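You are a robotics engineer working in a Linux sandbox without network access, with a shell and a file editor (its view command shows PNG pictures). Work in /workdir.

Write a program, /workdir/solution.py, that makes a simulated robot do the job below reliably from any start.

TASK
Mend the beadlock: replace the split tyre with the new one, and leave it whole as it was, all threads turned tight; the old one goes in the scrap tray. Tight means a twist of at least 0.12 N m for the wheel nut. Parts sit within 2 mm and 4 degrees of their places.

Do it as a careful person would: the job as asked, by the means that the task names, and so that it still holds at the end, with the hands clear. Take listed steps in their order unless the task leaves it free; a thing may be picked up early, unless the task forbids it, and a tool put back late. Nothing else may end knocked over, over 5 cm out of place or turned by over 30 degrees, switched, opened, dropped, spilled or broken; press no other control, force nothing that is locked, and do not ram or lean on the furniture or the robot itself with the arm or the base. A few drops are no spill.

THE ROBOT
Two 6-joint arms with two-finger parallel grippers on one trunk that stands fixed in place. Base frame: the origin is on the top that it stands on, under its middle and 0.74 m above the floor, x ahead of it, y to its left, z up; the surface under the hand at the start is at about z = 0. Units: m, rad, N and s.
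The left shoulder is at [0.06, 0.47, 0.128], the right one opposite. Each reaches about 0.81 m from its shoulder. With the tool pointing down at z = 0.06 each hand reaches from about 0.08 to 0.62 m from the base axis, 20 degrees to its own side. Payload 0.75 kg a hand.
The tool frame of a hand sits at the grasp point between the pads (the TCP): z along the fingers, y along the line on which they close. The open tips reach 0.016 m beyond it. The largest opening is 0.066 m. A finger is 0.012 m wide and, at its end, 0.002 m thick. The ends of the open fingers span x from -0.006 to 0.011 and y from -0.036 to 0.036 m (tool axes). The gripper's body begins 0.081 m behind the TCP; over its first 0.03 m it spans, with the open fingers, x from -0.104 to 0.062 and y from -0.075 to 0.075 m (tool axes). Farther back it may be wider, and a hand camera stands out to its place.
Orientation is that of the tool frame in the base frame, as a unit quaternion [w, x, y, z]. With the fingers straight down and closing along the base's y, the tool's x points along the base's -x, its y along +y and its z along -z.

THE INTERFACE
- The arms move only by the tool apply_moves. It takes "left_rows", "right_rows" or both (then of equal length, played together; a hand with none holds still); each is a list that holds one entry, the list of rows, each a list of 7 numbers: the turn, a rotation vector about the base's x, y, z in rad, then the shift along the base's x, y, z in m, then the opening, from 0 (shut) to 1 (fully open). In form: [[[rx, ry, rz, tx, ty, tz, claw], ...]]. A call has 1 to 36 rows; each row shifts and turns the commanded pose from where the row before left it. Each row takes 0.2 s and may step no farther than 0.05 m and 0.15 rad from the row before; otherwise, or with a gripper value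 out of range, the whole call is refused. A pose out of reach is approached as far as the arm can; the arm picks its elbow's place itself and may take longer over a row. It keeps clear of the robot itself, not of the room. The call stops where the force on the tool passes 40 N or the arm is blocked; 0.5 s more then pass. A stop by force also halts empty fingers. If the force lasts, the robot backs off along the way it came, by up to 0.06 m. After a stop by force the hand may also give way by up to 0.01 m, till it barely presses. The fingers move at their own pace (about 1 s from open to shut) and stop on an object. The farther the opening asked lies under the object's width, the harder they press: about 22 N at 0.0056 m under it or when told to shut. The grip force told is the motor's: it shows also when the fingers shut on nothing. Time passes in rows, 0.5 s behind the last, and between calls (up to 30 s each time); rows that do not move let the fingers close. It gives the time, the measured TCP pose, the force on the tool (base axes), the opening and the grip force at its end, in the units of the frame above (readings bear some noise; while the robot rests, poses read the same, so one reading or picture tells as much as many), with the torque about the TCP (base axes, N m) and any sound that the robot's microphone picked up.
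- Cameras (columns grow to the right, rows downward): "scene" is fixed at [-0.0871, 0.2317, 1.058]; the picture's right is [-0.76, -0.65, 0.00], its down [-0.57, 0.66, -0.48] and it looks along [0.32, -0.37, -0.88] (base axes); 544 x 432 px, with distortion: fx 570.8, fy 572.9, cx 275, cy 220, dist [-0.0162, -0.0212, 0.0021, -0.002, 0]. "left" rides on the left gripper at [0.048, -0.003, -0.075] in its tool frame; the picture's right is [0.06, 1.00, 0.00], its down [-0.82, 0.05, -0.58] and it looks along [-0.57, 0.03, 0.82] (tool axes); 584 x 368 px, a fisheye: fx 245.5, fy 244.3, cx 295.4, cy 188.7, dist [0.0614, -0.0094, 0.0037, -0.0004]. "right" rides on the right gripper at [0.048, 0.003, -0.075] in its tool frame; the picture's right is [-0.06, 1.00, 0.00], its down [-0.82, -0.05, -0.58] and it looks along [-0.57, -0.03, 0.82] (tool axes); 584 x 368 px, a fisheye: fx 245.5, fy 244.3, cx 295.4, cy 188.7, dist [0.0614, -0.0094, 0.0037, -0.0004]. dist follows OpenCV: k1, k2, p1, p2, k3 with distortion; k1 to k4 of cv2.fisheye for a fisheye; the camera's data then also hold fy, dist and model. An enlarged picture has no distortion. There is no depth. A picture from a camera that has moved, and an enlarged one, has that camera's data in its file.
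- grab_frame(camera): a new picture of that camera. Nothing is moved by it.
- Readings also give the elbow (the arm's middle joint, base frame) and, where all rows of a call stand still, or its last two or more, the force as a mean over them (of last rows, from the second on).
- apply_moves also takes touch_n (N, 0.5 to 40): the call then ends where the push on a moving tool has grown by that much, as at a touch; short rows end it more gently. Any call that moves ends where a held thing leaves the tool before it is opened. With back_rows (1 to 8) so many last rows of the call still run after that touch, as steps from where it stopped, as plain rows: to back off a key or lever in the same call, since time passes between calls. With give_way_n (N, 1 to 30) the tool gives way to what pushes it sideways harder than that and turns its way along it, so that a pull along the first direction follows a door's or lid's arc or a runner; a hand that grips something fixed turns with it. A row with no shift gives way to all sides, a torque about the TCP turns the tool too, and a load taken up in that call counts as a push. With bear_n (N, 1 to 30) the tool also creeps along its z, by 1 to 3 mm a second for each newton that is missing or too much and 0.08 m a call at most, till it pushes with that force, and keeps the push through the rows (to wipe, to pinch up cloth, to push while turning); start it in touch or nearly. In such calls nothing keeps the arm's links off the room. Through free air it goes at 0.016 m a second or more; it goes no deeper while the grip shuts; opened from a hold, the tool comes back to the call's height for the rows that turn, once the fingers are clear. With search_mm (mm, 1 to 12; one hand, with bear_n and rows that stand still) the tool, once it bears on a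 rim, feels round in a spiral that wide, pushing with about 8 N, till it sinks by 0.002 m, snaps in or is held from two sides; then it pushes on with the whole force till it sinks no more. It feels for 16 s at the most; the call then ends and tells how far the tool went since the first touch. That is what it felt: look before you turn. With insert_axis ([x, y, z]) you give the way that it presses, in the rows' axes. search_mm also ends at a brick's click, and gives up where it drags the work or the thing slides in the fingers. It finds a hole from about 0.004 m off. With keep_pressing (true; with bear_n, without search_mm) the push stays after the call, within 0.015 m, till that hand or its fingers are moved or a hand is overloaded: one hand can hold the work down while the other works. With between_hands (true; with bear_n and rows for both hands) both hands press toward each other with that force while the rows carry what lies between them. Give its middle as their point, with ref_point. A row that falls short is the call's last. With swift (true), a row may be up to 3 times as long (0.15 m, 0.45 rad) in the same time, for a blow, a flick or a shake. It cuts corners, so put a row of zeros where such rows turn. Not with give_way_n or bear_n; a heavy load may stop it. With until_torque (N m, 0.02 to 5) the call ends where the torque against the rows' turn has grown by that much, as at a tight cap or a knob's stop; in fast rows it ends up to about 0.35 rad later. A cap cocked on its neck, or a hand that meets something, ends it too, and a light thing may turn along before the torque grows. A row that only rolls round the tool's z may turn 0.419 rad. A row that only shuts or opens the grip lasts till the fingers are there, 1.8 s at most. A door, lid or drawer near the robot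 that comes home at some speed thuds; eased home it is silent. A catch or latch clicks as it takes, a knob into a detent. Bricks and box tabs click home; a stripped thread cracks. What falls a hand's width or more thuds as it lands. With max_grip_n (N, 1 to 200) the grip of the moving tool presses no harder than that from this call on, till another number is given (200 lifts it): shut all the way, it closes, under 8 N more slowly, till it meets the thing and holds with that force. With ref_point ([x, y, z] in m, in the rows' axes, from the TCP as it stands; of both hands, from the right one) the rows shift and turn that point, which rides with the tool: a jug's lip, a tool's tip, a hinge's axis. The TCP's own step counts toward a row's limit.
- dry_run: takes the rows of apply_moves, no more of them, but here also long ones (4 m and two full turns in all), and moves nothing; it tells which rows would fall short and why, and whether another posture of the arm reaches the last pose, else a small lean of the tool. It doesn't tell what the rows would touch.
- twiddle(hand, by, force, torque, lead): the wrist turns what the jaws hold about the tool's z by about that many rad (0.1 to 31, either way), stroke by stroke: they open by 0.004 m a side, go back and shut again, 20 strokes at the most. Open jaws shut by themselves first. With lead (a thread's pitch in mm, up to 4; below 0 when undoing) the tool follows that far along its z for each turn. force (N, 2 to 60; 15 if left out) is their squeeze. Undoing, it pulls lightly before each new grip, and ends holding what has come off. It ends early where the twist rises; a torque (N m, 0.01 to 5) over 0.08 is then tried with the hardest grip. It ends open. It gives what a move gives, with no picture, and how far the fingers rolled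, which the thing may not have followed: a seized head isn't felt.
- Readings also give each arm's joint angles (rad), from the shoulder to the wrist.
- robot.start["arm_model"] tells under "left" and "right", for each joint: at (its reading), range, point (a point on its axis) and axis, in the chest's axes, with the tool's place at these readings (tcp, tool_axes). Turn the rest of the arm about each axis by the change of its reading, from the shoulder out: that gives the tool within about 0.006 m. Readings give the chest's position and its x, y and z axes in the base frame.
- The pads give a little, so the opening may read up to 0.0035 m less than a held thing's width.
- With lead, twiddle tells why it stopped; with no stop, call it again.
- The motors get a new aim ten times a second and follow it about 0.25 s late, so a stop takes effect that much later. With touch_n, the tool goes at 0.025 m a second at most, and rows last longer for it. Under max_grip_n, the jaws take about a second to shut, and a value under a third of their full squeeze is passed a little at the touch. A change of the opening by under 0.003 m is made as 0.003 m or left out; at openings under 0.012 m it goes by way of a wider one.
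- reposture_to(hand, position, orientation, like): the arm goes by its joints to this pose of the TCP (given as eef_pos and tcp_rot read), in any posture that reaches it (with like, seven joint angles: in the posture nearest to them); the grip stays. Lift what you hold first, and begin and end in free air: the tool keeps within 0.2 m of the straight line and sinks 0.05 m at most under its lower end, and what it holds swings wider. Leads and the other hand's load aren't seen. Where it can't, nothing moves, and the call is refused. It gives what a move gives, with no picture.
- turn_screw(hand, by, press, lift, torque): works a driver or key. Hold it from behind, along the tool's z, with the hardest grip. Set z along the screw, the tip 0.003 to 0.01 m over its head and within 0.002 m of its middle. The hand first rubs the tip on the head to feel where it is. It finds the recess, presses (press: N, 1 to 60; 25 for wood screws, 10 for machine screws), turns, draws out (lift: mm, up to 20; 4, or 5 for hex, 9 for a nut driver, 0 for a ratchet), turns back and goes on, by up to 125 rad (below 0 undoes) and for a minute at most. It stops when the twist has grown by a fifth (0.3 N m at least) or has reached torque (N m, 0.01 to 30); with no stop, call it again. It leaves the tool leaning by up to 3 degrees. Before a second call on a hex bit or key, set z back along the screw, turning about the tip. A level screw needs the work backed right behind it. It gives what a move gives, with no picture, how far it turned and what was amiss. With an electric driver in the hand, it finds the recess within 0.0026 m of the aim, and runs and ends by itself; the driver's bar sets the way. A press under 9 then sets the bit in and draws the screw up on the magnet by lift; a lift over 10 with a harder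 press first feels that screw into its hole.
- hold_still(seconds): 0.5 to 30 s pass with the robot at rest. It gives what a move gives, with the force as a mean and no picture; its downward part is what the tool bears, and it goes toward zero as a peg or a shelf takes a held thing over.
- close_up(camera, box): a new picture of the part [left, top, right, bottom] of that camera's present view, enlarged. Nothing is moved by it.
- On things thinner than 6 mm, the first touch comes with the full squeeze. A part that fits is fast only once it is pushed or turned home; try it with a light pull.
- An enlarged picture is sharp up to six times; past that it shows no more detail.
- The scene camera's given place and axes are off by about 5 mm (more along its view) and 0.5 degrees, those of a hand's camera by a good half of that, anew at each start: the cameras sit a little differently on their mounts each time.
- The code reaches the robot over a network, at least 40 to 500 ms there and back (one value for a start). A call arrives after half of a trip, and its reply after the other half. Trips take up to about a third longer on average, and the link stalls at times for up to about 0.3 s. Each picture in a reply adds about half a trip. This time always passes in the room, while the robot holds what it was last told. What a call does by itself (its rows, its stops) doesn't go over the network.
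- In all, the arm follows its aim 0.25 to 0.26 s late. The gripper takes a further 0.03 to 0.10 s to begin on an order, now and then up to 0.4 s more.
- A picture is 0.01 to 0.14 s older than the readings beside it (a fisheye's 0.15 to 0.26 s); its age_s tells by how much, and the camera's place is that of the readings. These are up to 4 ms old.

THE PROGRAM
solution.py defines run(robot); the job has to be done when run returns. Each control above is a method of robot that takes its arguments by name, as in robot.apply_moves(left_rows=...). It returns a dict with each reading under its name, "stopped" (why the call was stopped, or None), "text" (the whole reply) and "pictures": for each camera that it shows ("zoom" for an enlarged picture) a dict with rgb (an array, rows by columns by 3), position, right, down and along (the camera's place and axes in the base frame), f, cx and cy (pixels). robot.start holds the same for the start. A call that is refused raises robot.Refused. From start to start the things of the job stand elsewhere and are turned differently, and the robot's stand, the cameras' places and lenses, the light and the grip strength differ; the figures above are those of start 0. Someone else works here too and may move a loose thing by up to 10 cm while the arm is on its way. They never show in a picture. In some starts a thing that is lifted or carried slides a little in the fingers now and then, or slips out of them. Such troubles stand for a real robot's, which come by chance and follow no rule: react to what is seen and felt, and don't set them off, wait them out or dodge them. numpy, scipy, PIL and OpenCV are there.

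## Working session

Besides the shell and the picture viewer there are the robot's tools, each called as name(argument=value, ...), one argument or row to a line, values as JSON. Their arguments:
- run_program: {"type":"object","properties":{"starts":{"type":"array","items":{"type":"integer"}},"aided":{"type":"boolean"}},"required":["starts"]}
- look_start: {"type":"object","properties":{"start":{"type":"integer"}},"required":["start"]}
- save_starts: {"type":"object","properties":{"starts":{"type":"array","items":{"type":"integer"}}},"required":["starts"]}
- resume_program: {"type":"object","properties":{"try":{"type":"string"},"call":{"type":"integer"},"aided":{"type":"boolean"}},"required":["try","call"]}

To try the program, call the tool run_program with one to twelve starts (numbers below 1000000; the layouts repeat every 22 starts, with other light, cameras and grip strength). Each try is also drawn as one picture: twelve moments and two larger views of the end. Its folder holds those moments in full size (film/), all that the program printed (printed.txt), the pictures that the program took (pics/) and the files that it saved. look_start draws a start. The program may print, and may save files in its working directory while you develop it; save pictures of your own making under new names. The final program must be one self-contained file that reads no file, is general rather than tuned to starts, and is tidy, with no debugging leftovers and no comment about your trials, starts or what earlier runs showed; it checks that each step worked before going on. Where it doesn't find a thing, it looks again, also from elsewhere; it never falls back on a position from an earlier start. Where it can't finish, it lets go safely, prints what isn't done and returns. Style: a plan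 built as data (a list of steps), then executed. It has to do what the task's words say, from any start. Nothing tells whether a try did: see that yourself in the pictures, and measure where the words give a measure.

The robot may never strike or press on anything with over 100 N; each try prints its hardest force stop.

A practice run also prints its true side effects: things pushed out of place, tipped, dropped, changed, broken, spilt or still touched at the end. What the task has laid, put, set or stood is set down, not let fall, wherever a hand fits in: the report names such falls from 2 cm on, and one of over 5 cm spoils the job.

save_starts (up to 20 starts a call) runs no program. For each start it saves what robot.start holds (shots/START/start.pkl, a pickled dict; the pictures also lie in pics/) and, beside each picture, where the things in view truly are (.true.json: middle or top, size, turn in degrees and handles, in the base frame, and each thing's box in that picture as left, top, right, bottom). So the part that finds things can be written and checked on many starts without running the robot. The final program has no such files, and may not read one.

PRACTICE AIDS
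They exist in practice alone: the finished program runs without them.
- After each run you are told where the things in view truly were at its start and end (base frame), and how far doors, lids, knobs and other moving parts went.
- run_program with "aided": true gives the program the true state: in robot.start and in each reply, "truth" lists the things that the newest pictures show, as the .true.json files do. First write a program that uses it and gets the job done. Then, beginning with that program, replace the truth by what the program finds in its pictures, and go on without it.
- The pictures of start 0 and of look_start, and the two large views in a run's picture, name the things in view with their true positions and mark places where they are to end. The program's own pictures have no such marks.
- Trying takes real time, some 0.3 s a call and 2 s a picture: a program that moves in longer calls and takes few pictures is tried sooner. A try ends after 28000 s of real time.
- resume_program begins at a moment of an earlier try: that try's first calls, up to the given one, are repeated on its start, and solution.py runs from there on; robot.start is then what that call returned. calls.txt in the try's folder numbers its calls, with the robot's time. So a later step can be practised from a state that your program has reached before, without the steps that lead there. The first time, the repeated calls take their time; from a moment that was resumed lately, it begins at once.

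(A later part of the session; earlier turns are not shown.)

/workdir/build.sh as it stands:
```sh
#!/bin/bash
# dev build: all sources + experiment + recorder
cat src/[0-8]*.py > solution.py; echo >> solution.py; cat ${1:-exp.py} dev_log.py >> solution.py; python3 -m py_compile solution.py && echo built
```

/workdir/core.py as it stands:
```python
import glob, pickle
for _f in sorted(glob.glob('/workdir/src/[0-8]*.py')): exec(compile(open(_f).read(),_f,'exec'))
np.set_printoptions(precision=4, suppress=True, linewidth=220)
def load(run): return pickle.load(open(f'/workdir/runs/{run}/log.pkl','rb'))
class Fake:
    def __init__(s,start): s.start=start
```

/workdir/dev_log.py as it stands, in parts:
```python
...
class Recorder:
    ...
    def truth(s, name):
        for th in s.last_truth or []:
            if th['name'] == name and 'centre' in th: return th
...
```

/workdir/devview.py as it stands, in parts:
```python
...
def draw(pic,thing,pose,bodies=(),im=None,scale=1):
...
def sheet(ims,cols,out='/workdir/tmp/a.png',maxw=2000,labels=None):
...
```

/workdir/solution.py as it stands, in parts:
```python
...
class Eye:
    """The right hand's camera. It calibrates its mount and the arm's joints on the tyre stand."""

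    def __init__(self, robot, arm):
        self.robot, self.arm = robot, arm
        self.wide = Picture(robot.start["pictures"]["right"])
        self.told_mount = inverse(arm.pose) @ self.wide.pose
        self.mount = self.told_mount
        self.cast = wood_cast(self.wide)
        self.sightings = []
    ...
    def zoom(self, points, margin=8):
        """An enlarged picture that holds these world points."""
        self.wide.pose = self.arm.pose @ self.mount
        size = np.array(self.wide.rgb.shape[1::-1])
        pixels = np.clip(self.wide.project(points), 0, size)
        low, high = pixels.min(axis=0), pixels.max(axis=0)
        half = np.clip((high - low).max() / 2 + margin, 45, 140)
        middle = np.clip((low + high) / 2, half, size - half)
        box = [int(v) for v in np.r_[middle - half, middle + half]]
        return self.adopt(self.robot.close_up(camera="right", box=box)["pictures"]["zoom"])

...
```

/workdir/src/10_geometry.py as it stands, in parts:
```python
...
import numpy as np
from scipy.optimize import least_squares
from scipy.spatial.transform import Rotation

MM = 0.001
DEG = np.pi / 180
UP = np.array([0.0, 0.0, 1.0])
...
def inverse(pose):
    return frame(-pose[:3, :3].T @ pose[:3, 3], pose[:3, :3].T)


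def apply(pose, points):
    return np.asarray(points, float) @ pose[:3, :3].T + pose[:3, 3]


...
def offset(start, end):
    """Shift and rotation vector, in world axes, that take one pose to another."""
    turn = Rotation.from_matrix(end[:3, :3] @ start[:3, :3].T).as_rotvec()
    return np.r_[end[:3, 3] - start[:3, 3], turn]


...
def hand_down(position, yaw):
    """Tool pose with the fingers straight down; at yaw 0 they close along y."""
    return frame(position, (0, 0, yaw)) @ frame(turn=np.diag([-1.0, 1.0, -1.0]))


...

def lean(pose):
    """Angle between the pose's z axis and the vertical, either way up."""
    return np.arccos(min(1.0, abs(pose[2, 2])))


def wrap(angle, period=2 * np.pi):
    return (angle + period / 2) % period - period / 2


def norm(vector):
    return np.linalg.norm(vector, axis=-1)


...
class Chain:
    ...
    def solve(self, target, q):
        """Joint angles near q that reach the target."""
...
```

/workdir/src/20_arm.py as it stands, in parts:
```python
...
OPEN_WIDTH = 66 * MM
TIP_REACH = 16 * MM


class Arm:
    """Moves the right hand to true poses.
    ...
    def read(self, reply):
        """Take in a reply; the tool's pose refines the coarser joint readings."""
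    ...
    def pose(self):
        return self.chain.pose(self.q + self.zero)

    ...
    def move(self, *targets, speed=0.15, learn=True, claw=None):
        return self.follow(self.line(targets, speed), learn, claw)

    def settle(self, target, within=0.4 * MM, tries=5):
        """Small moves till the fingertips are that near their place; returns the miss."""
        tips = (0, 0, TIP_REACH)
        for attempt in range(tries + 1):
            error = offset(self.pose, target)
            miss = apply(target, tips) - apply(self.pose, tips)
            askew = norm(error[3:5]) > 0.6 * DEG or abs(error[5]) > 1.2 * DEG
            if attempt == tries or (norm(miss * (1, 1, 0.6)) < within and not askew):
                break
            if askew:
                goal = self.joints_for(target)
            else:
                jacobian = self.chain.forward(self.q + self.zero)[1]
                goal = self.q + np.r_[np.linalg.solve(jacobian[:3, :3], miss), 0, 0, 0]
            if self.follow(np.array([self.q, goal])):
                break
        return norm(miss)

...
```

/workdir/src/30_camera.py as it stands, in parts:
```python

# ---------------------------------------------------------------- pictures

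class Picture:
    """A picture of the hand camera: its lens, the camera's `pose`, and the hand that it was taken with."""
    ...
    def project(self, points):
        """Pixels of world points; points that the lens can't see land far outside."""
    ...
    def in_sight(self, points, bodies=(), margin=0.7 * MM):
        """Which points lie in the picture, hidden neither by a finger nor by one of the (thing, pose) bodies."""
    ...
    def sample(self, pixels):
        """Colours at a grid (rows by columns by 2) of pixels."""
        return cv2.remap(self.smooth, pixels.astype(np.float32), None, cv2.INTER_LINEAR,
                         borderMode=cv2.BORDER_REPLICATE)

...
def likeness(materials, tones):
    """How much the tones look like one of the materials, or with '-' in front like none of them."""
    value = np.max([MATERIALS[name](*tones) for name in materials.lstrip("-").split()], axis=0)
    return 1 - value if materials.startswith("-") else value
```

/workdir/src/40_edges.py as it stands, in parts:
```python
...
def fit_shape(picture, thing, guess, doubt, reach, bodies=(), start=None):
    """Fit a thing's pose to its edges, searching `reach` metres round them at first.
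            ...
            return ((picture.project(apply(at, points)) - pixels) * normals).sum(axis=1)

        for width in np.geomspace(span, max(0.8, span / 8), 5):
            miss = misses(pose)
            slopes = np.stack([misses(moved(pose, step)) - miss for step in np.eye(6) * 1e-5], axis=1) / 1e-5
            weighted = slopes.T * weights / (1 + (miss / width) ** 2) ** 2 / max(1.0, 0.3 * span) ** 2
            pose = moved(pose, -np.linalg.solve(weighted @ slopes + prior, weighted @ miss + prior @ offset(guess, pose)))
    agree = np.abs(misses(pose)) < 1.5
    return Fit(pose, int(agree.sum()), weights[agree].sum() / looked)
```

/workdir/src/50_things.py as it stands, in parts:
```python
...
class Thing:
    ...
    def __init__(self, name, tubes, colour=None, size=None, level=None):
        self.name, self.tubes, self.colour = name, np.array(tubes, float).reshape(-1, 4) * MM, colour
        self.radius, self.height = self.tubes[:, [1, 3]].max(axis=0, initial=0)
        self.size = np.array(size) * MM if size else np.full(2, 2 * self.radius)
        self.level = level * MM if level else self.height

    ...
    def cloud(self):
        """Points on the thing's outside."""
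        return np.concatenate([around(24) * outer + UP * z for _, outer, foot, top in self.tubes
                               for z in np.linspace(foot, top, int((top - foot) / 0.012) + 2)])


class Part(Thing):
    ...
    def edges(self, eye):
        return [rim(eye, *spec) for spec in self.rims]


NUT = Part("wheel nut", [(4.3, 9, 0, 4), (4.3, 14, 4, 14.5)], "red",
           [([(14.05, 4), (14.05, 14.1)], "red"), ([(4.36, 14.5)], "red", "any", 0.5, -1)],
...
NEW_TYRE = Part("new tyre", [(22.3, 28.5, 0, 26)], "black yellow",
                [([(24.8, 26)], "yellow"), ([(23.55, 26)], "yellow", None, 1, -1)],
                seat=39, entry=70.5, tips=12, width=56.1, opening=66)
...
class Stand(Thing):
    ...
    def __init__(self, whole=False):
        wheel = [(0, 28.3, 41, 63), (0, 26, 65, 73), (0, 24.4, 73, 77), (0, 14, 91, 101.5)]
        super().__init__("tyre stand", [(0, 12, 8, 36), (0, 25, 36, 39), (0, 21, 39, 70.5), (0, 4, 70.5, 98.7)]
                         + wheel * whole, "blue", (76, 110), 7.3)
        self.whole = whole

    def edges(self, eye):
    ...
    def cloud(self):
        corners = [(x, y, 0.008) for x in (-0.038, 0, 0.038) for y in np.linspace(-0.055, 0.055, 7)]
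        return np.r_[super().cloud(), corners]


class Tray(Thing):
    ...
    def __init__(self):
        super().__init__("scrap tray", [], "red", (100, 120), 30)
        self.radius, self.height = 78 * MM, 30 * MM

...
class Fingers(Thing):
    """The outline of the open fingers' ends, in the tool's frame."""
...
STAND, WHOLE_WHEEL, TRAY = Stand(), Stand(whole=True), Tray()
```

```bash
cd /workdir && cat > src/60_eye.py <<'E'


# ---------------------------------------------------------------- the hand camera

class Eye:
    """The right hand's camera. It calibrates its mount and the arm's joints on the tyre stand."""

    def __init__(self, robot, arm):
        self.robot, self.arm = robot, arm
        self.wide = Picture(robot.start["pictures"]["right"])
        self.mount = self.told_mount = inverse(arm.pose) @ self.wide.pose
        self.cast = np.zeros(3)
        self.sightings, self.fingertips = [], []

    def adopt(self, data):
        arm, picture = self.arm, Picture(data)
        arm.q = picture.joints = arm.chain.solve(picture.pose @ inverse(self.told_mount), arm.q)
        picture.tool, picture.width = arm.pose, arm.width
        picture.pose, picture.cast = arm.pose @ self.mount, self.cast
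        return picture

    def frame(self):
        return self.adopt(self.robot.grab_frame(camera="right")["pictures"]["right"])

    def zoom(self, points, margin=8):
        """An enlarged picture that holds these world points."""
        self.wide.pose = self.arm.pose @ self.mount
        size = np.array(self.wide.rgb.shape[1::-1])
        pixels = np.clip(self.wide.project(points), 0, size)
        low, high = pixels.min(axis=0), pixels.max(axis=0)
        half = np.clip((high - low).max() / 2 + margin, 45, 140)
        middle = np.clip((low + high) / 2, half, size - half)
        box = [int(v) for v in np.r_[middle - half, middle + half]]
        return self.adopt(self.robot.close_up(camera="right", box=box)["pictures"]["zoom"])

    def learn_wood(self):
        """Take the commonest colour under the camera as the wooden top's."""
        picture = self.frame()
        cells = Table.CELLS[::3, ::3]
        tones = picture.tones(picture.sample(picture.project(cells)))
        near = picture.in_sight(cells.reshape(-1, 3)).reshape(cells.shape[:2]) & (norm(cells - picture.tool[:3, 3]) < 0.37)
        self.cast = self.cast + np.median(tones[:, near], axis=1)

    def sight_fingers(self):
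        """Note where the camera sees the middle between the open fingertips."""
        tool, fingers = self.arm.pose, Fingers(self.arm.width)
        picture = self.zoom(apply(tool, np.concatenate([edges.points for edges in fingers.edges(None)])), 15)
        picture.tool = None
        fit = fit_shape(picture, fingers, tool, (3, 3, 3, 0.3, 0.3, 0.3), 8 * MM)
        if fit.share > 0.7:
            self.fingertips.append(apply(inverse(picture.pose) @ fit.pose, TIPS))

    def sight_stand(self, picture, seen):
        """Add a sighting of the stand and refit joints and mount; returns the stand's pose."""
        self.sightings.append((picture.joints, inverse(picture.pose) @ seen))
        spread = np.r_[np.array([1.2, 1, 1, 3, 3, 4]) * DEG, [2.5 * MM] * 3, [0.25 * DEG] * 3, 1, 1, 1]
        hub = frame((0, 0, 70 * MM))

        def unpack(x):
            return x[:6], self.told_mount @ frame(x[6:9], x[9:12]), frame((x[12], x[13], 0), (0, 0, x[14]))

        def misses(x):
            zero, mount, stand = unpack(x)
            errors = [offset(stand @ hub, self.arm.chain.pose(q + zero) @ mount @ relative @ hub)
                      for q, relative in self.sightings]
            tips = [(apply(mount, point) - TIPS) / (0.4 * MM) for point in self.fingertips]
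            return np.r_[np.ravel(errors / np.repeat([0.7 * MM, 0.12 * DEG], 3)), np.ravel(tips), x / spread]

        start = np.r_[self.arm.zero, np.zeros(6), seen[:2, 3], turn_of(seen)]
        result = least_squares(misses, start, x_scale=np.minimum(spread, 0.02))
        self.arm.zero, self.mount, stand = unpack(result.x)
        return stand
E
cat > src/55_table.py <<'E'


# ---------------------------------------------------------------- the table

class Table:
    """A map of the top, made of wide pictures laid flat on it: where it is bare, and where the leaflet stands."""
    CELL = 2 * MM
    CELLS = np.stack(np.meshgrid(np.arange(-0.02, 0.54, CELL), np.arange(-0.56, 0.14, CELL), 0.0), axis=-1)[:, :, 0]
    LEAFLET_HEIGHT, LEAFLET_SLOPE = 0.265, 0.366

    def __init__(self):
        self.bare = np.zeros(self.CELLS.shape[:2], bool)
        self.leaflet_foot = np.full(len(self.CELLS), np.inf)

    def flatten(self, picture, level, bodies):
        """The tones of the cells at that height, and which of them are in sight."""
        cells = self.CELLS + UP * level
        seen = picture.in_sight(cells.reshape(-1, 3), bodies, 2 * MM).reshape(cells.shape[:2])
        return picture.tones(picture.sample(picture.project(cells))), seen

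    @staticmethod
    def patches(mask, operation, size):
        mask = cv2.morphologyEx(mask.astype(np.uint8), operation, np.ones((size, size), np.uint8))
        return cv2.findContours(mask, cv2.RETR_EXTERNAL, cv2.CHAIN_APPROX_SIMPLE)[0]

    def update(self, picture, bodies=()):
        tones, seen = self.flatten(picture, 0, bodies)
        wood = cv2.medianBlur((likeness("wood", tones) > 0.5).astype(np.uint8), 3)
        self.bare = np.where(seen, wood > 0, self.bare)
        paper = np.zeros(seen.shape, np.uint8)
        for patch in self.patches((likeness("white", tones) > 0.5) & seen, cv2.MORPH_OPEN, 3):
            if max(cv2.minAreaRect(patch)[1]) * self.CELL > 0.13:
                cv2.fillConvexPoly(paper, cv2.convexHull(patch), 1)
        self.leaflet_foot = np.minimum(self.leaflet_foot, np.where(paper, self.CELLS[..., 0], np.inf).min(axis=1))

    def leaflet(self):
        """Points on the leaflet's slanting face."""
        rows = np.flatnonzero(np.isfinite(self.leaflet_foot))[::4]
        return np.array([(self.leaflet_foot[row] + self.LEAFLET_SLOPE * z, self.CELLS[row, 0, 1], z)
                         for row in rows for z in np.linspace(0, self.LEAFLET_HEIGHT, 23)]).reshape(-1, 3)

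    def candidates(self, picture, thing, bodies=()):
        """Poses of the patches of the thing's colour and size in front of the leaflet, the likeliest first."""
        tones, seen = self.flatten(picture, thing.level, bodies)
        seen &= self.CELLS[..., 0] < minimum_filter1d(self.leaflet_foot, 15)[:, None]
        found = []
        for patch in self.patches((likeness(thing.colour, tones) > 0.5) & seen, cv2.MORPH_CLOSE, 3):
            middle, sides, angle = cv2.minAreaRect(patch)
            misfit = norm(np.log((np.sort(sides) + 1) * self.CELL / thing.size))
            turn = wrap(angle * DEG + (sides[0] > sides[1]) * np.pi / 2, np.pi)
            if misfit < 0.5:
                found.append((misfit, frame(self.CELLS[0, 0] + np.r_[middle, 0] * self.CELL, (0, 0, turn))))
        return [pose for _, pose in sorted(found, key=lambda entry: entry[0])]

    def room(self):
        """For each cell, how far the top is known to be bare all round it."""
        return cv2.distanceTransform(np.pad(self.bare, 1).astype(np.uint8), cv2.DIST_L2, 5)[1:-1, 1:-1] * self.CELL
E
python3 - <<'E'
import re
p='/workdir/src/10_geometry.py'; s=open(p).read()
s=s.replace("from scipy.optimize import least_squares\n","from scipy.ndimage import minimum_filter1d\nfrom scipy.optimize import least_squares\n")
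s=s.replace('''def lean(pose):''','''def turn_of(pose):
    return np.arctan2(pose[1, 0], pose[0, 0])


def lean(pose):''')
open(p,'w').write(s)
p='/workdir/src/20_arm.py'; s=open(p).read()
s=s.replace("TIP_REACH = 16 * MM\n","TIPS = np.array([0, 0, 16 * MM])\n").replace("        tips = (0, 0, TIP_REACH)\n","").replace("apply(target, tips) - apply(self.pose, tips)","apply(target, TIPS) - apply(self.pose, TIPS)")
open(p,'w').write(s)
p='/workdir/src/50_things.py'; s=open(p).read()
s=s.replace("self.level = level * MM if level else self.height","self.level = level * MM if level else self.height / 2")
s=s.replace('"blue", (76, 110), 7.3)','"blue", (76, 110), 4)').replace('"red", (100, 120), 30)','"red", (100, 120), 18)')
open(p,'w').write(s)
E
cat > exp_g.py <<'E'
def experiment(robot):
    arm=Arm(robot); eye=Eye(robot,arm); table=Table()
    def note(tag,p,**kw): robot.note(tag,pose=p.pose,tool=p.tool,width=p.width,cast=p.cast,joints=p.joints,**kw)
    arm.move(hand_down((0.13,-0.24,0.30),0)); print(arm.reply['stopped'])
    eye.learn_wood(); p=eye.frame(); note('v0',p); table.update(p); c=table.candidates(p,STAND)
    eye.sight_fingers()
    if not c:
        arm.move(hand_down((0.28,-0.2,0.30),0)); p=eye.frame(); note('v1',p); table.update(p); c=table.candidates(p,STAND)
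    print('cands',[x[:2,3] for x in c],'cast',eye.cast)
    stand=c[0]
    for k,(d,yaw) in enumerate((([0,0,.2],0),([0,0,.15],0.9),([0,0,.15],-0.9),([-.05,.06,.16],0),([-.05,-.06,.16],0),([0,0,.14],0))):
        arm.move(hand_down(stand[:3,3]+d,yaw))
        if k==0:
            p=eye.frame(); note('c0wide',p); c=table.candidates(p,STAND); print(' again',[x[:2,3] for x in c]); eye.sight_fingers()
            if c: stand=c[0]
        p=eye.zoom(apply(stand,WHOLE_WHEEL.cloud()),25 if k==0 else 10)
        f=fit_shape(p,WHOLE_WHEEL,stand,(15,15,15,4,4,6),15*MM if k<2 else 8*MM)
        note('calib',p,seen=f.pose,guess=stand)
        print(' ',f.count,round(f.share,2),(offset(stand,f.pose)/np.repeat([MM,DEG],3)).round(1),arm.reply['stopped'])
        if f: stand=eye.sight_stand(p,f.pose)
    print(stand[:2,3],robot.truth('wheel nut')['centre'],'zero',(arm.zero/DEG).round(2),'mount',(inverse(eye.told_mount)@eye.mount)[:3,3]*1000,'tips',(np.array(eye.fingertips)*1000).round(2).tolist())
    robot.note('cal',zero=arm.zero,mount=eye.mount,stand=stand,told=eye.told_mount,sightings=eye.sightings,fingertips=eye.fingertips)
    table=Table()
    for xy in ((0.28,-0.2),(0.13,-0.24),(0.22,-0.38),(0.22,-0.05)):
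        arm.move(hand_down((*xy,0.30),0)); p=eye.frame(); note('survey',p,stand=stand); b=[(WHOLE_WHEEL,stand)]; table.update(p,b)
        for th in (NEW_TYRE,TRAY):
            t=[t for t in robot.last_truth if t['name']==th.name]; t=np.array(t[0].get('centre',t[0].get('top'))[:2]) if t else np.zeros(2)
            print('  ',xy,th.name,[((x[:2,3]-t)*1000).round(0).tolist() for x in table.candidates(p,th,b)],arm.reply['stopped'])
E
./build.sh exp_g.py && python3 - <<'E'
import sys; sys.path.insert(0,'/workdir')
from devview import *
import time
ims=[]
for s in range(22):
    st=pickle.load(open(f'/workdir/shots/{s}/start.pkl','rb'))
    arm=Arm(Fake(st)); p=Picture(st['pictures']['right']); p.tool=arm.pose
    t=Table(); t0=time.time(); tones,seen=t.flatten(p,0,())
    near=seen&(Table.CELLS[...,0]<0.33)
    p.cast=np.median(tones[:,near],axis=1); t.update(p)
    c=[t.candidates(p,th) for th in (STAND,TRAY,NEW_TYRE)]
    print(s,p.cast.round(2),[[x[:2,3].round(3).tolist() for x in cc] for cc in c],round(time.time()-t0,2))
    im=(p.sample(p.project(Table.CELLS))*np.where(seen,1,0.3)[...,None]).astype(np.uint8)
    im[t.bare,1]=np.minimum(255,im[t.bare,1].astype(int)+40)
    for r,x in enumerate(t.leaflet_foot):
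        if np.isfinite(x): im[r,int((x+0.02)/0.002)]=(255,0,255)
    ims.append(im[::-1])
sheet(ims[:21],7,labels=range(22))
E
```

```text
built
0 [ 0.24 -0.33  4.96] [[[0.321, -0.139]], [], [[0.328, -0.171]]] 0.22
1 [ 0.18 -0.27  4.72] [[[0.307, -0.203]], [], [[0.409, -0.1], [0.311, -0.199]]] 0.22
2 [ 0.14 -0.28  4.69] [[[0.361, -0.168]], [[0.357, -0.337]], [[0.311, -0.06]]] 0.2
3 [ 0.16 -0.29  4.65] [[[0.346, -0.128]], [[0.254, 0.013]], [[0.39, -0.319]]] 0.21
4 [ 0.25 -0.31  4.87] [[], [], []] 0.2
5 [ 0.12 -0.21  4.71] [[[0.248, -0.206]], [[0.314, -0.038]], [[0.314, -0.338]]] 0.22
6 [ 0.21 -0.29  4.7 ] [[[0.244, -0.273]], [[0.222, -0.102]], []] 0.21
7 [ 0.16 -0.24  4.69] [[[0.242, -0.169]], [], []] 0.22
8 [ 0.17 -0.27  4.51] [[], [[0.258, -0.017]], [[0.29, -0.251]]] 0.21
9 [ 0.21 -0.33  4.65] [[[0.253, -0.169]], [], []] 0.21
10 [ 0.16 -0.24  4.75] [[[0.246, -0.215]], [[0.205, -0.031]], [[0.246, -0.318]]] 0.21
11 [ 0.13 -0.2   4.5 ] [[[0.351, -0.28]], [[0.309, -0.084]], [[0.259, -0.233]]] 0.21
12 [ 0.16 -0.34  4.63] [[[0.253, -0.189]], [], [[0.219, -0.093], [0.253, -0.181]]] 0.21
13 [ 0.17 -0.28  4.75] [[[0.319, -0.173]], [[0.304, 0.002]], [[0.314, -0.315]]] 0.22
14 [ 0.17 -0.34  4.73] [[], [], []] 0.21
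15 [ 0.21 -0.36  4.85] [[[0.346, -0.208]], [[0.318, -0.048]], [[0.21, -0.189]]] 0.21
16 [ 0.13 -0.22  4.64] [[[0.347, -0.217]], [], [[0.354, -0.33], [0.353, -0.203]]] 0.21
17 [ 0.14 -0.27  4.65] [[[0.343, -0.321], [0.439, 0.098]], [[0.263, -0.147]], [[0.352, -0.338]]] 0.22
18 [ 0.23 -0.31  4.94] [[[0.206, -0.275]], [], [[0.265, 0.114]]] 0.22
19 [ 0.14 -0.2   4.68] [[[0.363, -0.245]], [[0.305, -0.063]], [[0.411, -0.347]]] 0.22
20 [ 0.17 -0.26  4.8 ] [[[0.203, -0.253]], [], []] 0.22
21 [ 0.19 -0.33  4.68] [[[0.24, -0.253]], [], [[0.244, -0.367]]] 0.23
```

View /workdir/tmp/a.png

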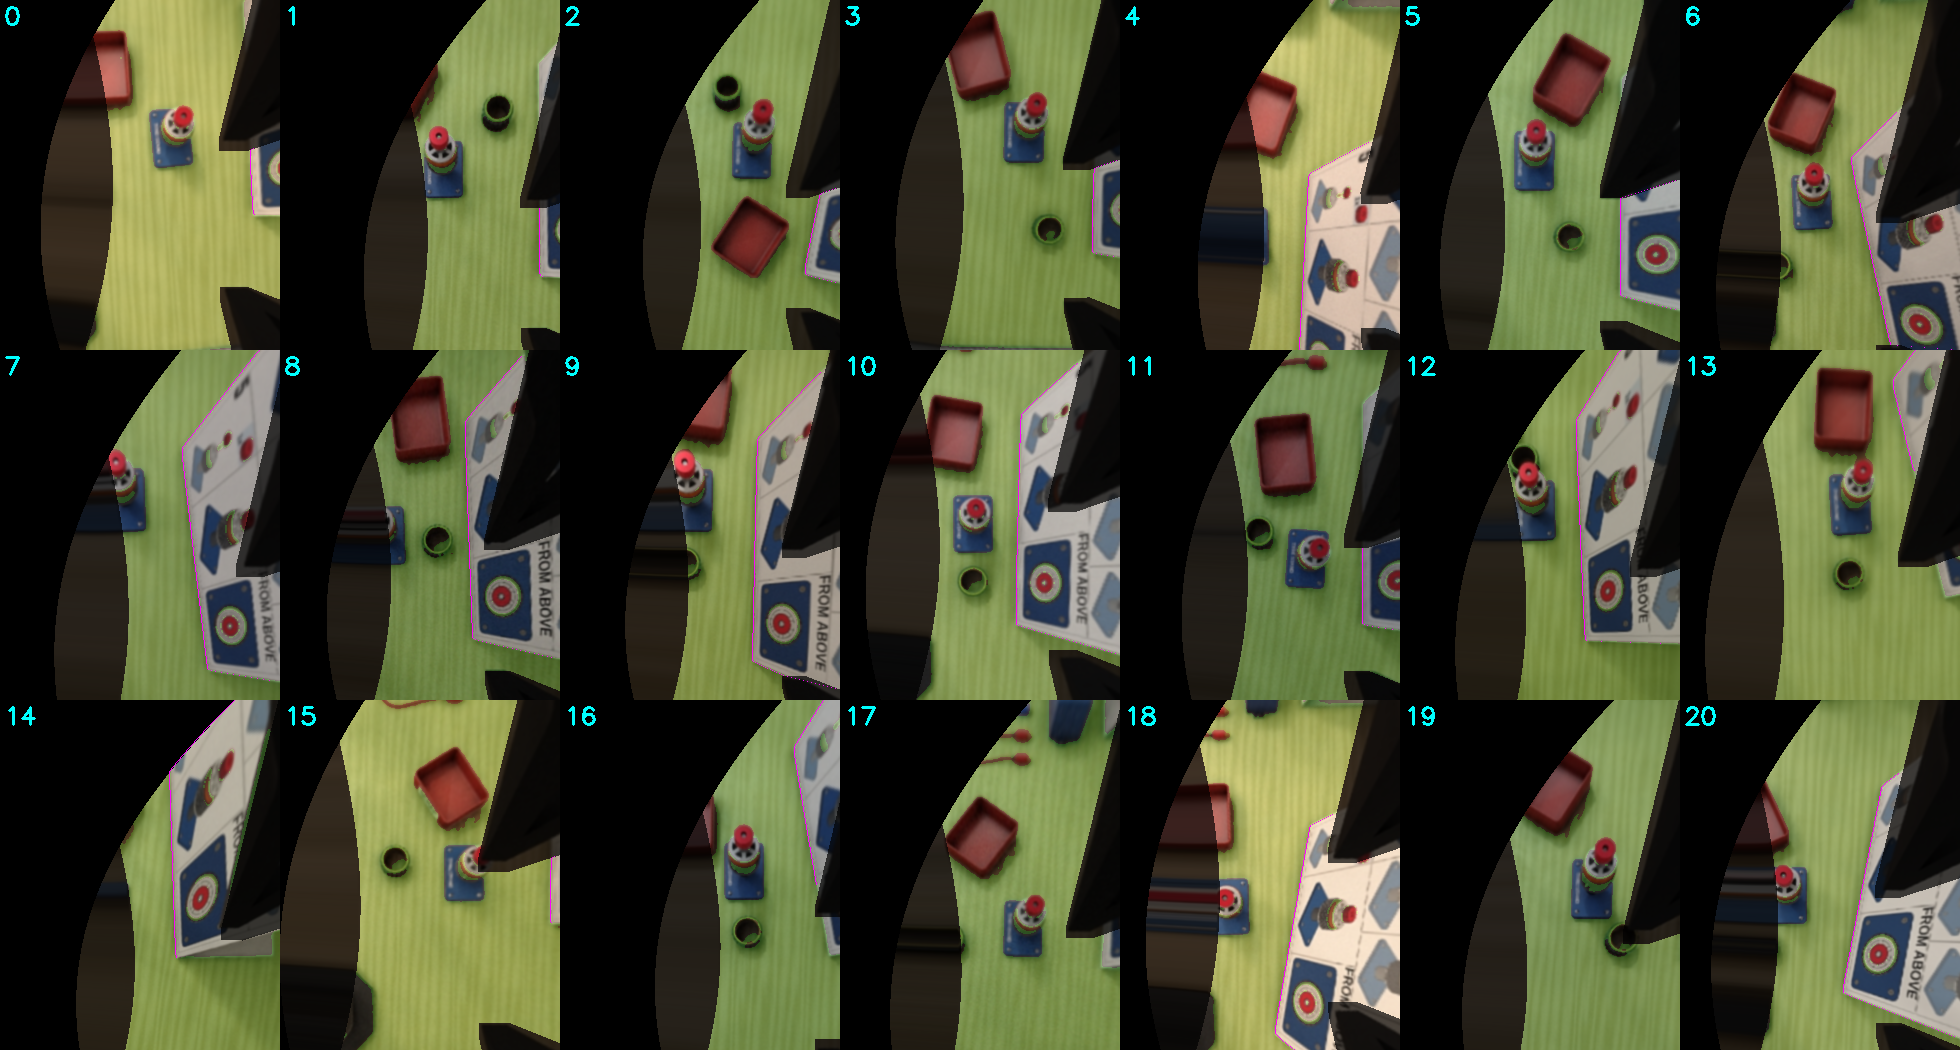

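run_program(
  starts=[1,4,8,12,14,17,18,20],
  aided=true,
)

```text
start 1: the program ran to its end; ended at 9 s after 8 calls; force stops 0; side effects: none; picture: runs/020_start1/film.png
truly, at the start (base frame, m): new tyre middle [0.403, -0.096, 0.013], turned 144.0 degrees; bead ring middle [0.297, -0.2, 0.069], turned -90.0 degrees; spoked wheel face middle [0.297, -0.2, 0.08], turned -90.0 degrees; wheel nut middle [0.297, -0.2, 0.094], turned -90.0 degrees; split tyre middle [0.297, -0.2, 0.052], turned -90.0 degrees; scrap tray top [0.219, -0.021, 0.004], turned -119.0 degrees; wiring chart middle [0.556, 0.43, 0.133], turned -90.0 degrees; white plug middle [0.289, 0.379, 0.005], turned -90.0 degrees; blue plug middle [0.289, 0.321, 0.006], turned -90.0 degrees; wheel leaflet middle [0.582, -0.205, 0.133], turned -90.0 degrees; blue plug middle [0.289, 0.269, 0.006], turned -90.0 degrees; blue lead middle [0.192, 0.295, 0.003]; red plug middle [0.289, 0.211, 0.006], turned -90.0 degrees; red plug middle [0.289, 0.159, 0.006], turned -90.0 degrees; red lead middle [0.192, 0.185, 0.003]
truly, at the end (base frame, m): new tyre middle [0.403, -0.096, 0.013], turned 144.0 degrees; bead ring middle [0.297, -0.2, 0.069], turned -90.0 degrees; spoked wheel face middle [0.297, -0.2, 0.08], turned -90.0 degrees; wheel nut middle [0.297, -0.2, 0.094], turned -90.0 degrees; split tyre middle [0.297, -0.2, 0.052], turned -90.0 degrees; scrap tray top [0.219, -0.021, 0.004], turned -119.0 degrees; wiring chart middle [0.556, 0.43, 0.133], turned -90.0 degrees; scrap tray middle [0.219, -0.021, 0.015], turned -119.0 degrees; wheel leaflet middle [0.582, -0.205, 0.133], turned -90.0 degrees; white plug middle [0.289, 0.379, 0.005], turned -90.0 degrees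; blue plug middle [0.289, 0.321, 0.006], turned -90.0 degrees; blue plug middle [0.289, 0.269, 0.006], turned -90.0 degrees; blue lead middle [0.192, 0.295, 0.003]; red plug middle [0.289, 0.211, 0.006], turned -90.0 degrees; red plug middle [0.289, 0.159, 0.006], turned -90.0 degrees; red lead middle [0.192, 0.185, 0.003]
Traceback (most recent call last):
  File "solution.py", line 785, in run
    try: experiment(rec)
         ~~~~~~~~~~^^^^^
  File "solution.py", line 755, in experiment
    if f: stand=eye.sight_stand(p,f.pose)
       ^
TypeError: __bool__ should return bool, returned numpy.bool

start 4: the program ran to its end; ended at 10 s after 8 calls; force stops 0; side effects: none; picture: runs/020_start4/film.png
truly, at the start (base frame, m): new tyre middle [0.137, -0.279, 0.013], turned 42.0 degrees; bead ring middle [0.247, -0.35, 0.069], turned -90.0 degrees; spoked wheel face middle [0.247, -0.35, 0.08], turned -90.0 degrees; wheel nut middle [0.247, -0.35, 0.094], turned -90.0 degrees; split tyre middle [0.247, -0.35, 0.052], turned -90.0 degrees; scrap tray top [0.279, -0.128, 0.004], turned -112.0 degrees; wheel leaflet middle [0.449, -0.448, 0.133], turned -94.0 degrees; wiring chart middle [0.506, 0.28, 0.133], turned -90.0 degrees; scrap tray middle [0.279, -0.128, 0.015], turned -112.0 degrees; white plug middle [0.239, 0.229, 0.005], turned -90.0 degrees; blue plug middle [0.239, 0.171, 0.006], turned -90.0 degrees
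truly, at the end (base frame, m): new tyre middle [0.137, -0.279, 0.013], turned 42.0 degrees; bead ring middle [0.247, -0.35, 0.069], turned -90.0 degrees; spoked wheel face middle [0.247, -0.35, 0.08], turned -90.0 degrees; wheel nut middle [0.247, -0.35, 0.094], turned -90.0 degrees; split tyre middle [0.247, -0.35, 0.052], turned -90.0 degrees; scrap tray top [0.279, -0.128, 0.004], turned -112.0 degrees; wheel leaflet middle [0.449, -0.448, 0.133], turned -94.0 degrees; scrap tray middle [0.279, -0.128, 0.015], turned -112.0 degrees; wiring chart middle [0.506, 0.28, 0.133], turned -90.0 degrees; red plug middle [0.239, 0.009, 0.006], turned -90.0 degrees; white plug middle [0.239, 0.229, 0.005], turned -90.0 degrees; red lead middle [0.142, 0.035, 0.003]; blue plug middle [0.239, 0.171, 0.006], turned -90.0 degrees
Traceback (most recent call last):
  File "solution.py", line 785, in run
    try: experiment(rec)
         ~~~~~~~~~~^^^^^
  File "solution.py", line 755, in experiment
    if f: stand=eye.sight_stand(p,f.pose)
       ^
TypeError: __bool__ should return bool, returned numpy.bool

start 8: the program ran to its end; ended at 6 s after 8 calls; force stops 0; side effects: none; picture: runs/020_start8/film.png
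truly, at the start (base frame, m): new tyre middle [0.298, -0.266, 0.013], turned -75.0 degrees; bead ring middle [0.197, -0.25, 0.069], turned -90.0 degrees; spoked wheel face middle [0.197, -0.25, 0.08], turned -90.0 degrees; wheel nut middle [0.197, -0.25, 0.094], turned -90.0 degrees; split tyre middle [0.197, -0.25, 0.052], turned -90.0 degrees; scrap tray top [0.27, -0.045, 0.004], turned -84.0 degrees; wiring chart middle [0.456, 0.38, 0.133], turned -90.0 degrees; wheel leaflet middle [0.46, -0.248, 0.133], turned -89.0 degrees; white plug middle [0.189, 0.329, 0.005], turned -90.0 degrees; blue plug middle [0.189, 0.271, 0.006], turned -90.0 degrees; blue plug middle [0.189, 0.219, 0.006], turned -90.0 degrees; scrap tray middle [0.27, -0.045, 0.015], turned -84.0 degrees
truly, at the end (base frame, m): new tyre middle [0.298, -0.266, 0.013], turned -75.0 degrees; bead ring middle [0.197, -0.25, 0.069], turned -90.0 degrees; spoked wheel face middle [0.197, -0.25, 0.08], turned -90.0 degrees; wheel nut middle [0.197, -0.25, 0.094], turned -90.0 degrees; split tyre middle [0.197, -0.25, 0.052], turned -90.0 degrees; scrap tray top [0.27, -0.045, 0.004], turned -84.0 degrees; wiring chart middle [0.456, 0.38, 0.133], turned -90.0 degrees; scrap tray middle [0.27, -0.045, 0.015], turned -84.0 degrees; wheel leaflet middle [0.46, -0.248, 0.133], turned -89.0 degrees; white plug middle [0.189, 0.329, 0.005], turned -90.0 degrees; red plug middle [0.189, 0.109, 0.006], turned -90.0 degrees; blue plug middle [0.189, 0.271, 0.006], turned -90.0 degrees; blue plug middle [0.189, 0.219, 0.006], turned -90.0 degrees; red lead middle [0.092, 0.135, 0.003]; red plug middle [0.189, 0.161, 0.006], turned -90.0 degrees
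Traceback (most recent call last):
  File "solution.py", line 785, in run
    try: experiment(rec)
         ~~~~~~~~~~^^^^^
  File "solution.py", line 755, in experiment
    if f: stand=eye.sight_stand(p,f.pose)
       ^
TypeError: __bool__ should return bool, returned numpy.bool

start 12: the program ran to its end; ended at 9 s after 8 calls; force stops 0; side effects: none; picture: runs/020_start12/film.png
truly, at the start (base frame, m): new tyre middle [0.229, -0.116, 0.013], turned 167.0 degrees; bead ring middle [0.247, -0.2, 0.069], turned -90.0 degrees; spoked wheel face middle [0.247, -0.2, 0.08], turned -90.0 degrees; wheel nut middle [0.247, -0.2, 0.094], turned -90.0 degrees; split tyre middle [0.247, -0.2, 0.052], turned -90.0 degrees; scrap tray top [0.166, 0.0, 0.004], turned -95.0 degrees; wiring chart middle [0.506, 0.43, 0.133], turned -90.0 degrees; wheel leaflet middle [0.432, -0.24, 0.133], turned -88.0 degrees; white plug middle [0.239, 0.379, 0.005], turned -90.0 degrees; blue plug middle [0.239, 0.321, 0.006], turned -90.0 degrees; blue plug middle [0.239, 0.269, 0.006], turned -90.0 degrees; blue lead middle [0.142, 0.295, 0.003]; red plug middle [0.239, 0.211, 0.006], turned -90.0 degrees; red plug middle [0.239, 0.159, 0.006], turned -90.0 degrees
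truly, at the end (base frame, m): new tyre middle [0.229, -0.116, 0.013], turned 167.0 degrees; bead ring middle [0.247, -0.2, 0.069], turned -90.0 degrees; spoked wheel face middle [0.247, -0.2, 0.08], turned -90.0 degrees; wheel nut middle [0.247, -0.2, 0.094], turned -90.0 degrees; split tyre middle [0.247, -0.2, 0.052], turned -90.0 degrees; scrap tray top [0.166, 0.0, 0.004], turned -95.0 degrees; wheel leaflet middle [0.432, -0.24, 0.133], turned -88.0 degrees; scrap tray middle [0.166, 0.0, 0.015], turned -95.0 degrees; wiring chart middle [0.506, 0.43, 0.133], turned -90.0 degrees; white plug middle [0.239, 0.379, 0.005], turned -90.0 degrees; blue plug middle [0.239, 0.321, 0.006], turned -90.0 degrees; blue plug middle [0.239, 0.269, 0.006], turned -90.0 degrees; blue lead middle [0.142, 0.295, 0.003]; red plug middle [0.239, 0.159, 0.006], turned -90.0 degrees; red plug middle [0.239, 0.211, 0.006], turned -90.0 degrees; red lead middle [0.142, 0.185, 0.003]
Traceback (most recent call last):
  File "solution.py", line 785, in run
    try: experiment(rec)
         ~~~~~~~~~~^^^^^
  File "solution.py", line 755, in experiment
    if f: stand=eye.sight_stand(p,f.pose)
       ^
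TypeError: __bool__ should return bool, returned numpy.bool

start 14: the program ran to its end; ended at 9 s after 8 calls; force stops 0; side effects: none; picture: runs/020_start14/film.png
truly, at the start (base frame, m): new tyre middle [0.113, -0.281, 0.013], turned 146.0 degrees; bead ring middle [0.197, -0.3, 0.069], turned -90.0 degrees; spoked wheel face middle [0.197, -0.3, 0.08], turned -90.0 degrees; wheel nut middle [0.197, -0.3, 0.094], turned -90.0 degrees; split tyre middle [0.197, -0.3, 0.052], turned -90.0 degrees; scrap tray top [0.176, -0.11, 0.004], turned -115.0 degrees; wiring chart middle [0.456, 0.33, 0.133], turned -90.0 degrees; wheel leaflet middle [0.411, -0.161, 0.133], turned -83.0 degrees; white plug middle [0.189, 0.279, 0.005], turned -90.0 degrees; blue plug middle [0.189, 0.221, 0.006], turned -90.0 degrees; blue plug middle [0.189, 0.169, 0.006], turned -90.0 degrees; scrap tray middle [0.176, -0.11, 0.015], turned -115.0 degrees
truly, at the end (base frame, m): new tyre middle [0.113, -0.281, 0.013], turned 146.0 degrees; bead ring middle [0.197, -0.3, 0.069], turned -90.0 degrees; spoked wheel face middle [0.197, -0.3, 0.08], turned -90.0 degrees; wheel nut middle [0.197, -0.3, 0.094], turned -90.0 degrees; split tyre middle [0.197, -0.3, 0.052], turned -90.0 degrees; scrap tray top [0.176, -0.11, 0.004], turned -115.0 degrees; wiring chart middle [0.456, 0.33, 0.133], turned -90.0 degrees; scrap tray middle [0.176, -0.11, 0.015], turned -115.0 degrees; wheel leaflet middle [0.411, -0.161, 0.133], turned -83.0 degrees; white plug middle [0.189, 0.279, 0.005], turned -90.0 degrees; blue plug middle [0.189, 0.221, 0.006], turned -90.0 degrees; red plug middle [0.189, 0.059, 0.006], turned -90.0 degrees; blue plug middle [0.189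, 0.169, 0.006], turned -90.0 degrees
Traceback (most recent call last):
  File "solution.py", line 785, in run
    try: experiment(rec)
         ~~~~~~~~~~^^^^^
  File "solution.py", line 755, in experiment
    if f: stand=eye.sight_stand(p,f.pose)
       ^
TypeError: __bool__ should return bool, returned numpy.bool

start 17: the program ran to its end; ended at 8 s after 8 calls; force stops 0; side effects: none; picture: runs/020_start17/film.png
truly, at the start (base frame, m): new tyre middle [0.203, -0.33, 0.013], turned -8.0 degrees; bead ring middle [0.347, -0.3, 0.069], turned -90.0 degrees; spoked wheel face middle [0.347, -0.3, 0.08], turned -90.0 degrees; wheel nut middle [0.347, -0.3, 0.094], turned -90.0 degrees; split tyre middle [0.347, -0.3, 0.052], turned -90.0 degrees; scrap tray top [0.257, -0.125, 0.004], turned -125.0 degrees; white plug middle [0.339, 0.279, 0.005], turned -90.0 degrees; blue plug middle [0.339, 0.221, 0.006], turned -90.0 degrees; wiring chart middle [0.606, 0.33, 0.133], turned -90.0 degrees; blue lead middle [0.242, 0.195, 0.003]; blue plug middle [0.339, 0.169, 0.006], turned -90.0 degrees
truly, at the end (base frame, m): new tyre middle [0.203, -0.33, 0.013], turned -8.0 degrees; bead ring middle [0.347, -0.3, 0.069], turned -90.0 degrees; spoked wheel face middle [0.347, -0.3, 0.08], turned -90.0 degrees; wheel nut middle [0.347, -0.3, 0.094], turned -90.0 degrees; split tyre middle [0.347, -0.3, 0.052], turned -90.0 degrees; scrap tray top [0.257, -0.125, 0.004], turned -125.0 degrees; scrap tray middle [0.257, -0.125, 0.015], turned -125.0 degrees; wheel leaflet middle [0.612, -0.168, 0.133], turned -93.0 degrees; white plug middle [0.339, 0.279, 0.005], turned -90.0 degrees; blue plug middle [0.339, 0.221, 0.006],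 turned -90.0 degrees; wiring chart middle [0.606, 0.33, 0.133], turned -90.0 degrees; red plug middle [0.339, 0.059, 0.006], turned -90.0 degrees; blue lead middle [0.242, 0.195, 0.003]; blue plug middle [0.339, 0.169, 0.006], turned -90.0 degrees
Traceback (most recent call last):
  File "solution.py", line 785, in run
    try: experiment(rec)
         ~~~~~~~~~~^^^^^
  File "solution.py", line 755, in experiment
    if f: stand=eye.sight_stand(p,f.pose)
       ^
TypeError: __bool__ should return bool, returned numpy.bool

start 18: the program ran to its end; ended at 6 s after 8 calls; force stops 0; side effects: none; picture: runs/020_start18/film.png
truly, at the start (base frame, m): new tyre middle [0.081, -0.323, 0.013], turned -30.0 degrees; bead ring middle [0.197, -0.25, 0.069], turned -90.0 degrees; spoked wheel face middle [0.197, -0.25, 0.08], turned -90.0 degrees; wheel nut middle [0.197, -0.25, 0.094], turned -90.0 degrees; split tyre middle [0.197, -0.25, 0.052], turned -90.0 degrees; scrap tray top [0.154, -0.073, 0.004], turned -90.0 degrees; wheel leaflet middle [0.417, -0.313, 0.133], turned -102.0 degrees; wiring chart middle [0.456, 0.38, 0.133], turned -90.0 degrees; white plug middle [0.189, 0.329, 0.005], turned -90.0 degrees; blue plug middle [0.189, 0.271, 0.006], turned -90.0 degrees; blue plug middle [0.189, 0.219, 0.006], turned -90.0 degrees; scrap tray middle [0.154, -0.073, 0.015], turned -90.0 degrees; blue lead middle [0.092, 0.245, 0.003]
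truly, at the end (base frame, m): new tyre middle [0.081, -0.323, 0.013], turned -30.0 degrees; bead ring middle [0.197, -0.25, 0.069], turned -90.0 degrees; spoked wheel face middle [0.197, -0.25, 0.08], turned -90.0 degrees; wheel nut middle [0.197, -0.25, 0.094], turned -90.0 degrees; split tyre middle [0.197, -0.25, 0.052], turned -90.0 degrees; scrap tray top [0.154, -0.073, 0.004], turned -90.0 degrees; wheel leaflet middle [0.417, -0.313, 0.133], turned -102.0 degrees; scrap tray middle [0.154, -0.073, 0.015], turned -90.0 degrees; wiring chart middle [0.456, 0.38, 0.133], turned -90.0 degrees; white plug middle [0.189, 0.329, 0.005], turned -90.0 degrees; blue plug middle [0.189, 0.271, 0.006], turned -90.0 degrees; red plug middle [0.189, 0.109, 0.006], turned -90.0 degrees; blue plug middle [0.189, 0.219, 0.006], turned -90.0 degrees; blue lead middle [0.092, 0.245, 0.003]
Traceback (most recent call last):
  File "solution.py", line 785, in run
    try: experiment(rec)
         ~~~~~~~~~~^^^^^
  File "solution.py", line 755, in experiment
    if f: stand=eye.sight_stand(p,f.pose)
       ^
TypeError: __bool__ should return bool, returned numpy.bool

start 20: the program ran to its end; ended at 8 s after 8 calls; force stops 0; side effects: none; picture: runs/020_start20/film.png
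truly, at the start (base frame, m): new tyre middle [0.151, -0.351, 0.013], turned -137.0 degrees; bead ring middle [0.197, -0.25, 0.069], turned -90.0 degrees; spoked wheel face middle [0.197, -0.25, 0.08], turned -90.0 degrees; wheel nut middle [0.197, -0.25, 0.094], turned -90.0 degrees; split tyre middle [0.197, -0.25, 0.052], turned -90.0 degrees; scrap tray top [0.133, -0.11, 0.004], turned -65.0 degrees; wiring chart middle [0.456, 0.38, 0.133], turned -90.0 degrees; wheel leaflet middle [0.442, -0.254, 0.133], turned -101.0 degrees; white plug middle [0.189, 0.329, 0.005], turned -90.0 degrees; blue plug middle [0.189, 0.271, 0.006], turned -90.0 degrees; scrap tray middle [0.133, -0.11, 0.015], turned -65.0 degrees; blue plug middle [0.189, 0.219, 0.006], turned -90.0 degrees
truly, at the end (base frame, m): new tyre middle [0.151, -0.351, 0.013], turned -137.0 degrees; bead ring middle [0.197, -0.25, 0.069], turned -90.0 degrees; spoked wheel face middle [0.197, -0.25, 0.08], turned -90.0 degrees; wheel nut middle [0.197, -0.25, 0.094], turned -90.0 degrees; split tyre middle [0.197, -0.25, 0.052], turned -90.0 degrees; scrap tray top [0.133, -0.11, 0.004], turned -65.0 degrees; wiring chart middle [0.456, 0.38, 0.133], turned -90.0 degrees; scrap tray middle [0.133, -0.11, 0.015], turned -65.0 degrees; wheel leaflet middle [0.442, -0.254, 0.133], turned -101.0 degrees; white plug middle [0.189, 0.329, 0.005], turned -90.0 degrees; blue plug middle [0.189, 0.271, 0.006], turned -90.0 degrees; red plug middle [0.189, 0.109, 0.006], turned -90.0 degrees; blue plug middle [0.189, 0.219, 0.006], turned -90.0 degrees
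Traceback (most recent call last):
  File "solution.py", line 785, in run
    try: experiment(rec)
         ~~~~~~~~~~^^^^^
  File "solution.py", line 755, in experiment
    if f: stand=eye.sight_stand(p,f.pose)
       ^
TypeError: __bool__ should return bool, returned numpy.bool
```

```bash
cd /workdir && sed -i 's/return Fit(pose, int(agree.sum()), weights\[agree\].sum() \/ looked)/return Fit(pose, int(agree.sum()), float(weights[agree].sum() \/ looked))/' src/40_edges.py && cat > notes.py <<'E'
from devview import *
import sys
def noted(run):
    out=[]; last=None; truth=None
    for name,kw,r in load(run):
        if r.get('pictures') and name in('close_up','grab_frame'): last=list(r['pictures'].values())[0]; truth=r.get('truth')
        if name=='note' and 'pose' in kw and last is not None:
            p=Picture(last); p.pose=kw['pose']; p.tag=kw['tag']; p.kw=kw; p.truth=truth; out.append(p)
            for k in ('tool','width','cast','joints'):
                if k in kw: setattr(p,k,kw[k])
    return out
if __name__=='__main__':
    ps=[p for p in noted(sys.argv[1]) if any(p.tag==t or (t.endswith('*') and p.tag.startswith(t[:-1])) for t in sys.argv[3:])]
    sheet([p.rgb for p in ps],int(sys.argv[2]),labels=[p.tag for p in ps])
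E
cat runs/020_*/out.txt | grep -v -e Trace -e File -e '\^' -e 'try:' -e 'if f' -e TypeE
python3 - <<'E'
import sys; sys.path.insert(0,'/workdir')
from notes import *
ims=[]
for s in (1,4,8,12,14,17,18,20):
    ps=noted(f'020_start{s}'); p=ps[-1]; ims.append(draw(p,WHOLE_WHEEL,p.kw['seen']))
sheet(ims,4)
E
```

```text
None
cands [array([ 0.304, -0.18 ])] cast [ 0.1716 -0.2753  4.7078]
 again [array([ 0.303, -0.19 ])]
  297 0.8 [ 1.2  1.  -2.1  1.  -1.8  0.9] None
None
cands [array([ 0.234, -0.185])] cast [ 0.1638 -0.3368  4.7338]
 again [array([ 0.241, -0.188])]
  263 0.71 [ 0.5 -1.   2.   1.8  0.3  0.3] None
None
cands [array([ 0.1847, -0.319 ])] cast [ 0.1753 -0.3363  4.6468]
 again [array([ 0.1889, -0.3063])]
  260 0.73 [-0.5  0.2  5.6 -1.1  1.3 -0.5] None
None
cands [array([ 0.37 , -0.317])] cast [ 0.1406 -0.282   4.7605]
 again [array([ 0.348, -0.311]), array([0.4313, 0.106 ])]
  285 0.78 [ 0.6  0.3 -0.8 -2.6 -0.3 -0.7] None
None
cands [array([ 0.2168, -0.2652])] cast [ 0.2355 -0.3159  4.8179]
 again [array([ 0.2065, -0.2672])]
  299 0.8 [-0.4  1.2 -1.1 -3.  -1.1 -0.1] None
None
cands [array([ 0.2  , -0.259])] cast [ 0.1727 -0.2563  4.7385]
 again [array([ 0.199, -0.256])]
  289 0.78 [ 0.1  1.1 -0.6 -0.8  0.4  0. ] None
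None
cands [array([ 0.227, -0.345])] cast [ 0.245  -0.3047  4.8145]
 again [array([ 0.236, -0.34 ])]
  251 0.72 [0.6 1.2 2.1 2.2 1.5 0.4] None
None
cands [array([ 0.1775, -0.2347])] cast [ 0.1588 -0.2573  4.7056]
 again [array([ 0.184, -0.238])]
  272 0.77 [ 1.4  0.9 -4.4  2.   1.3  1.4] None
```

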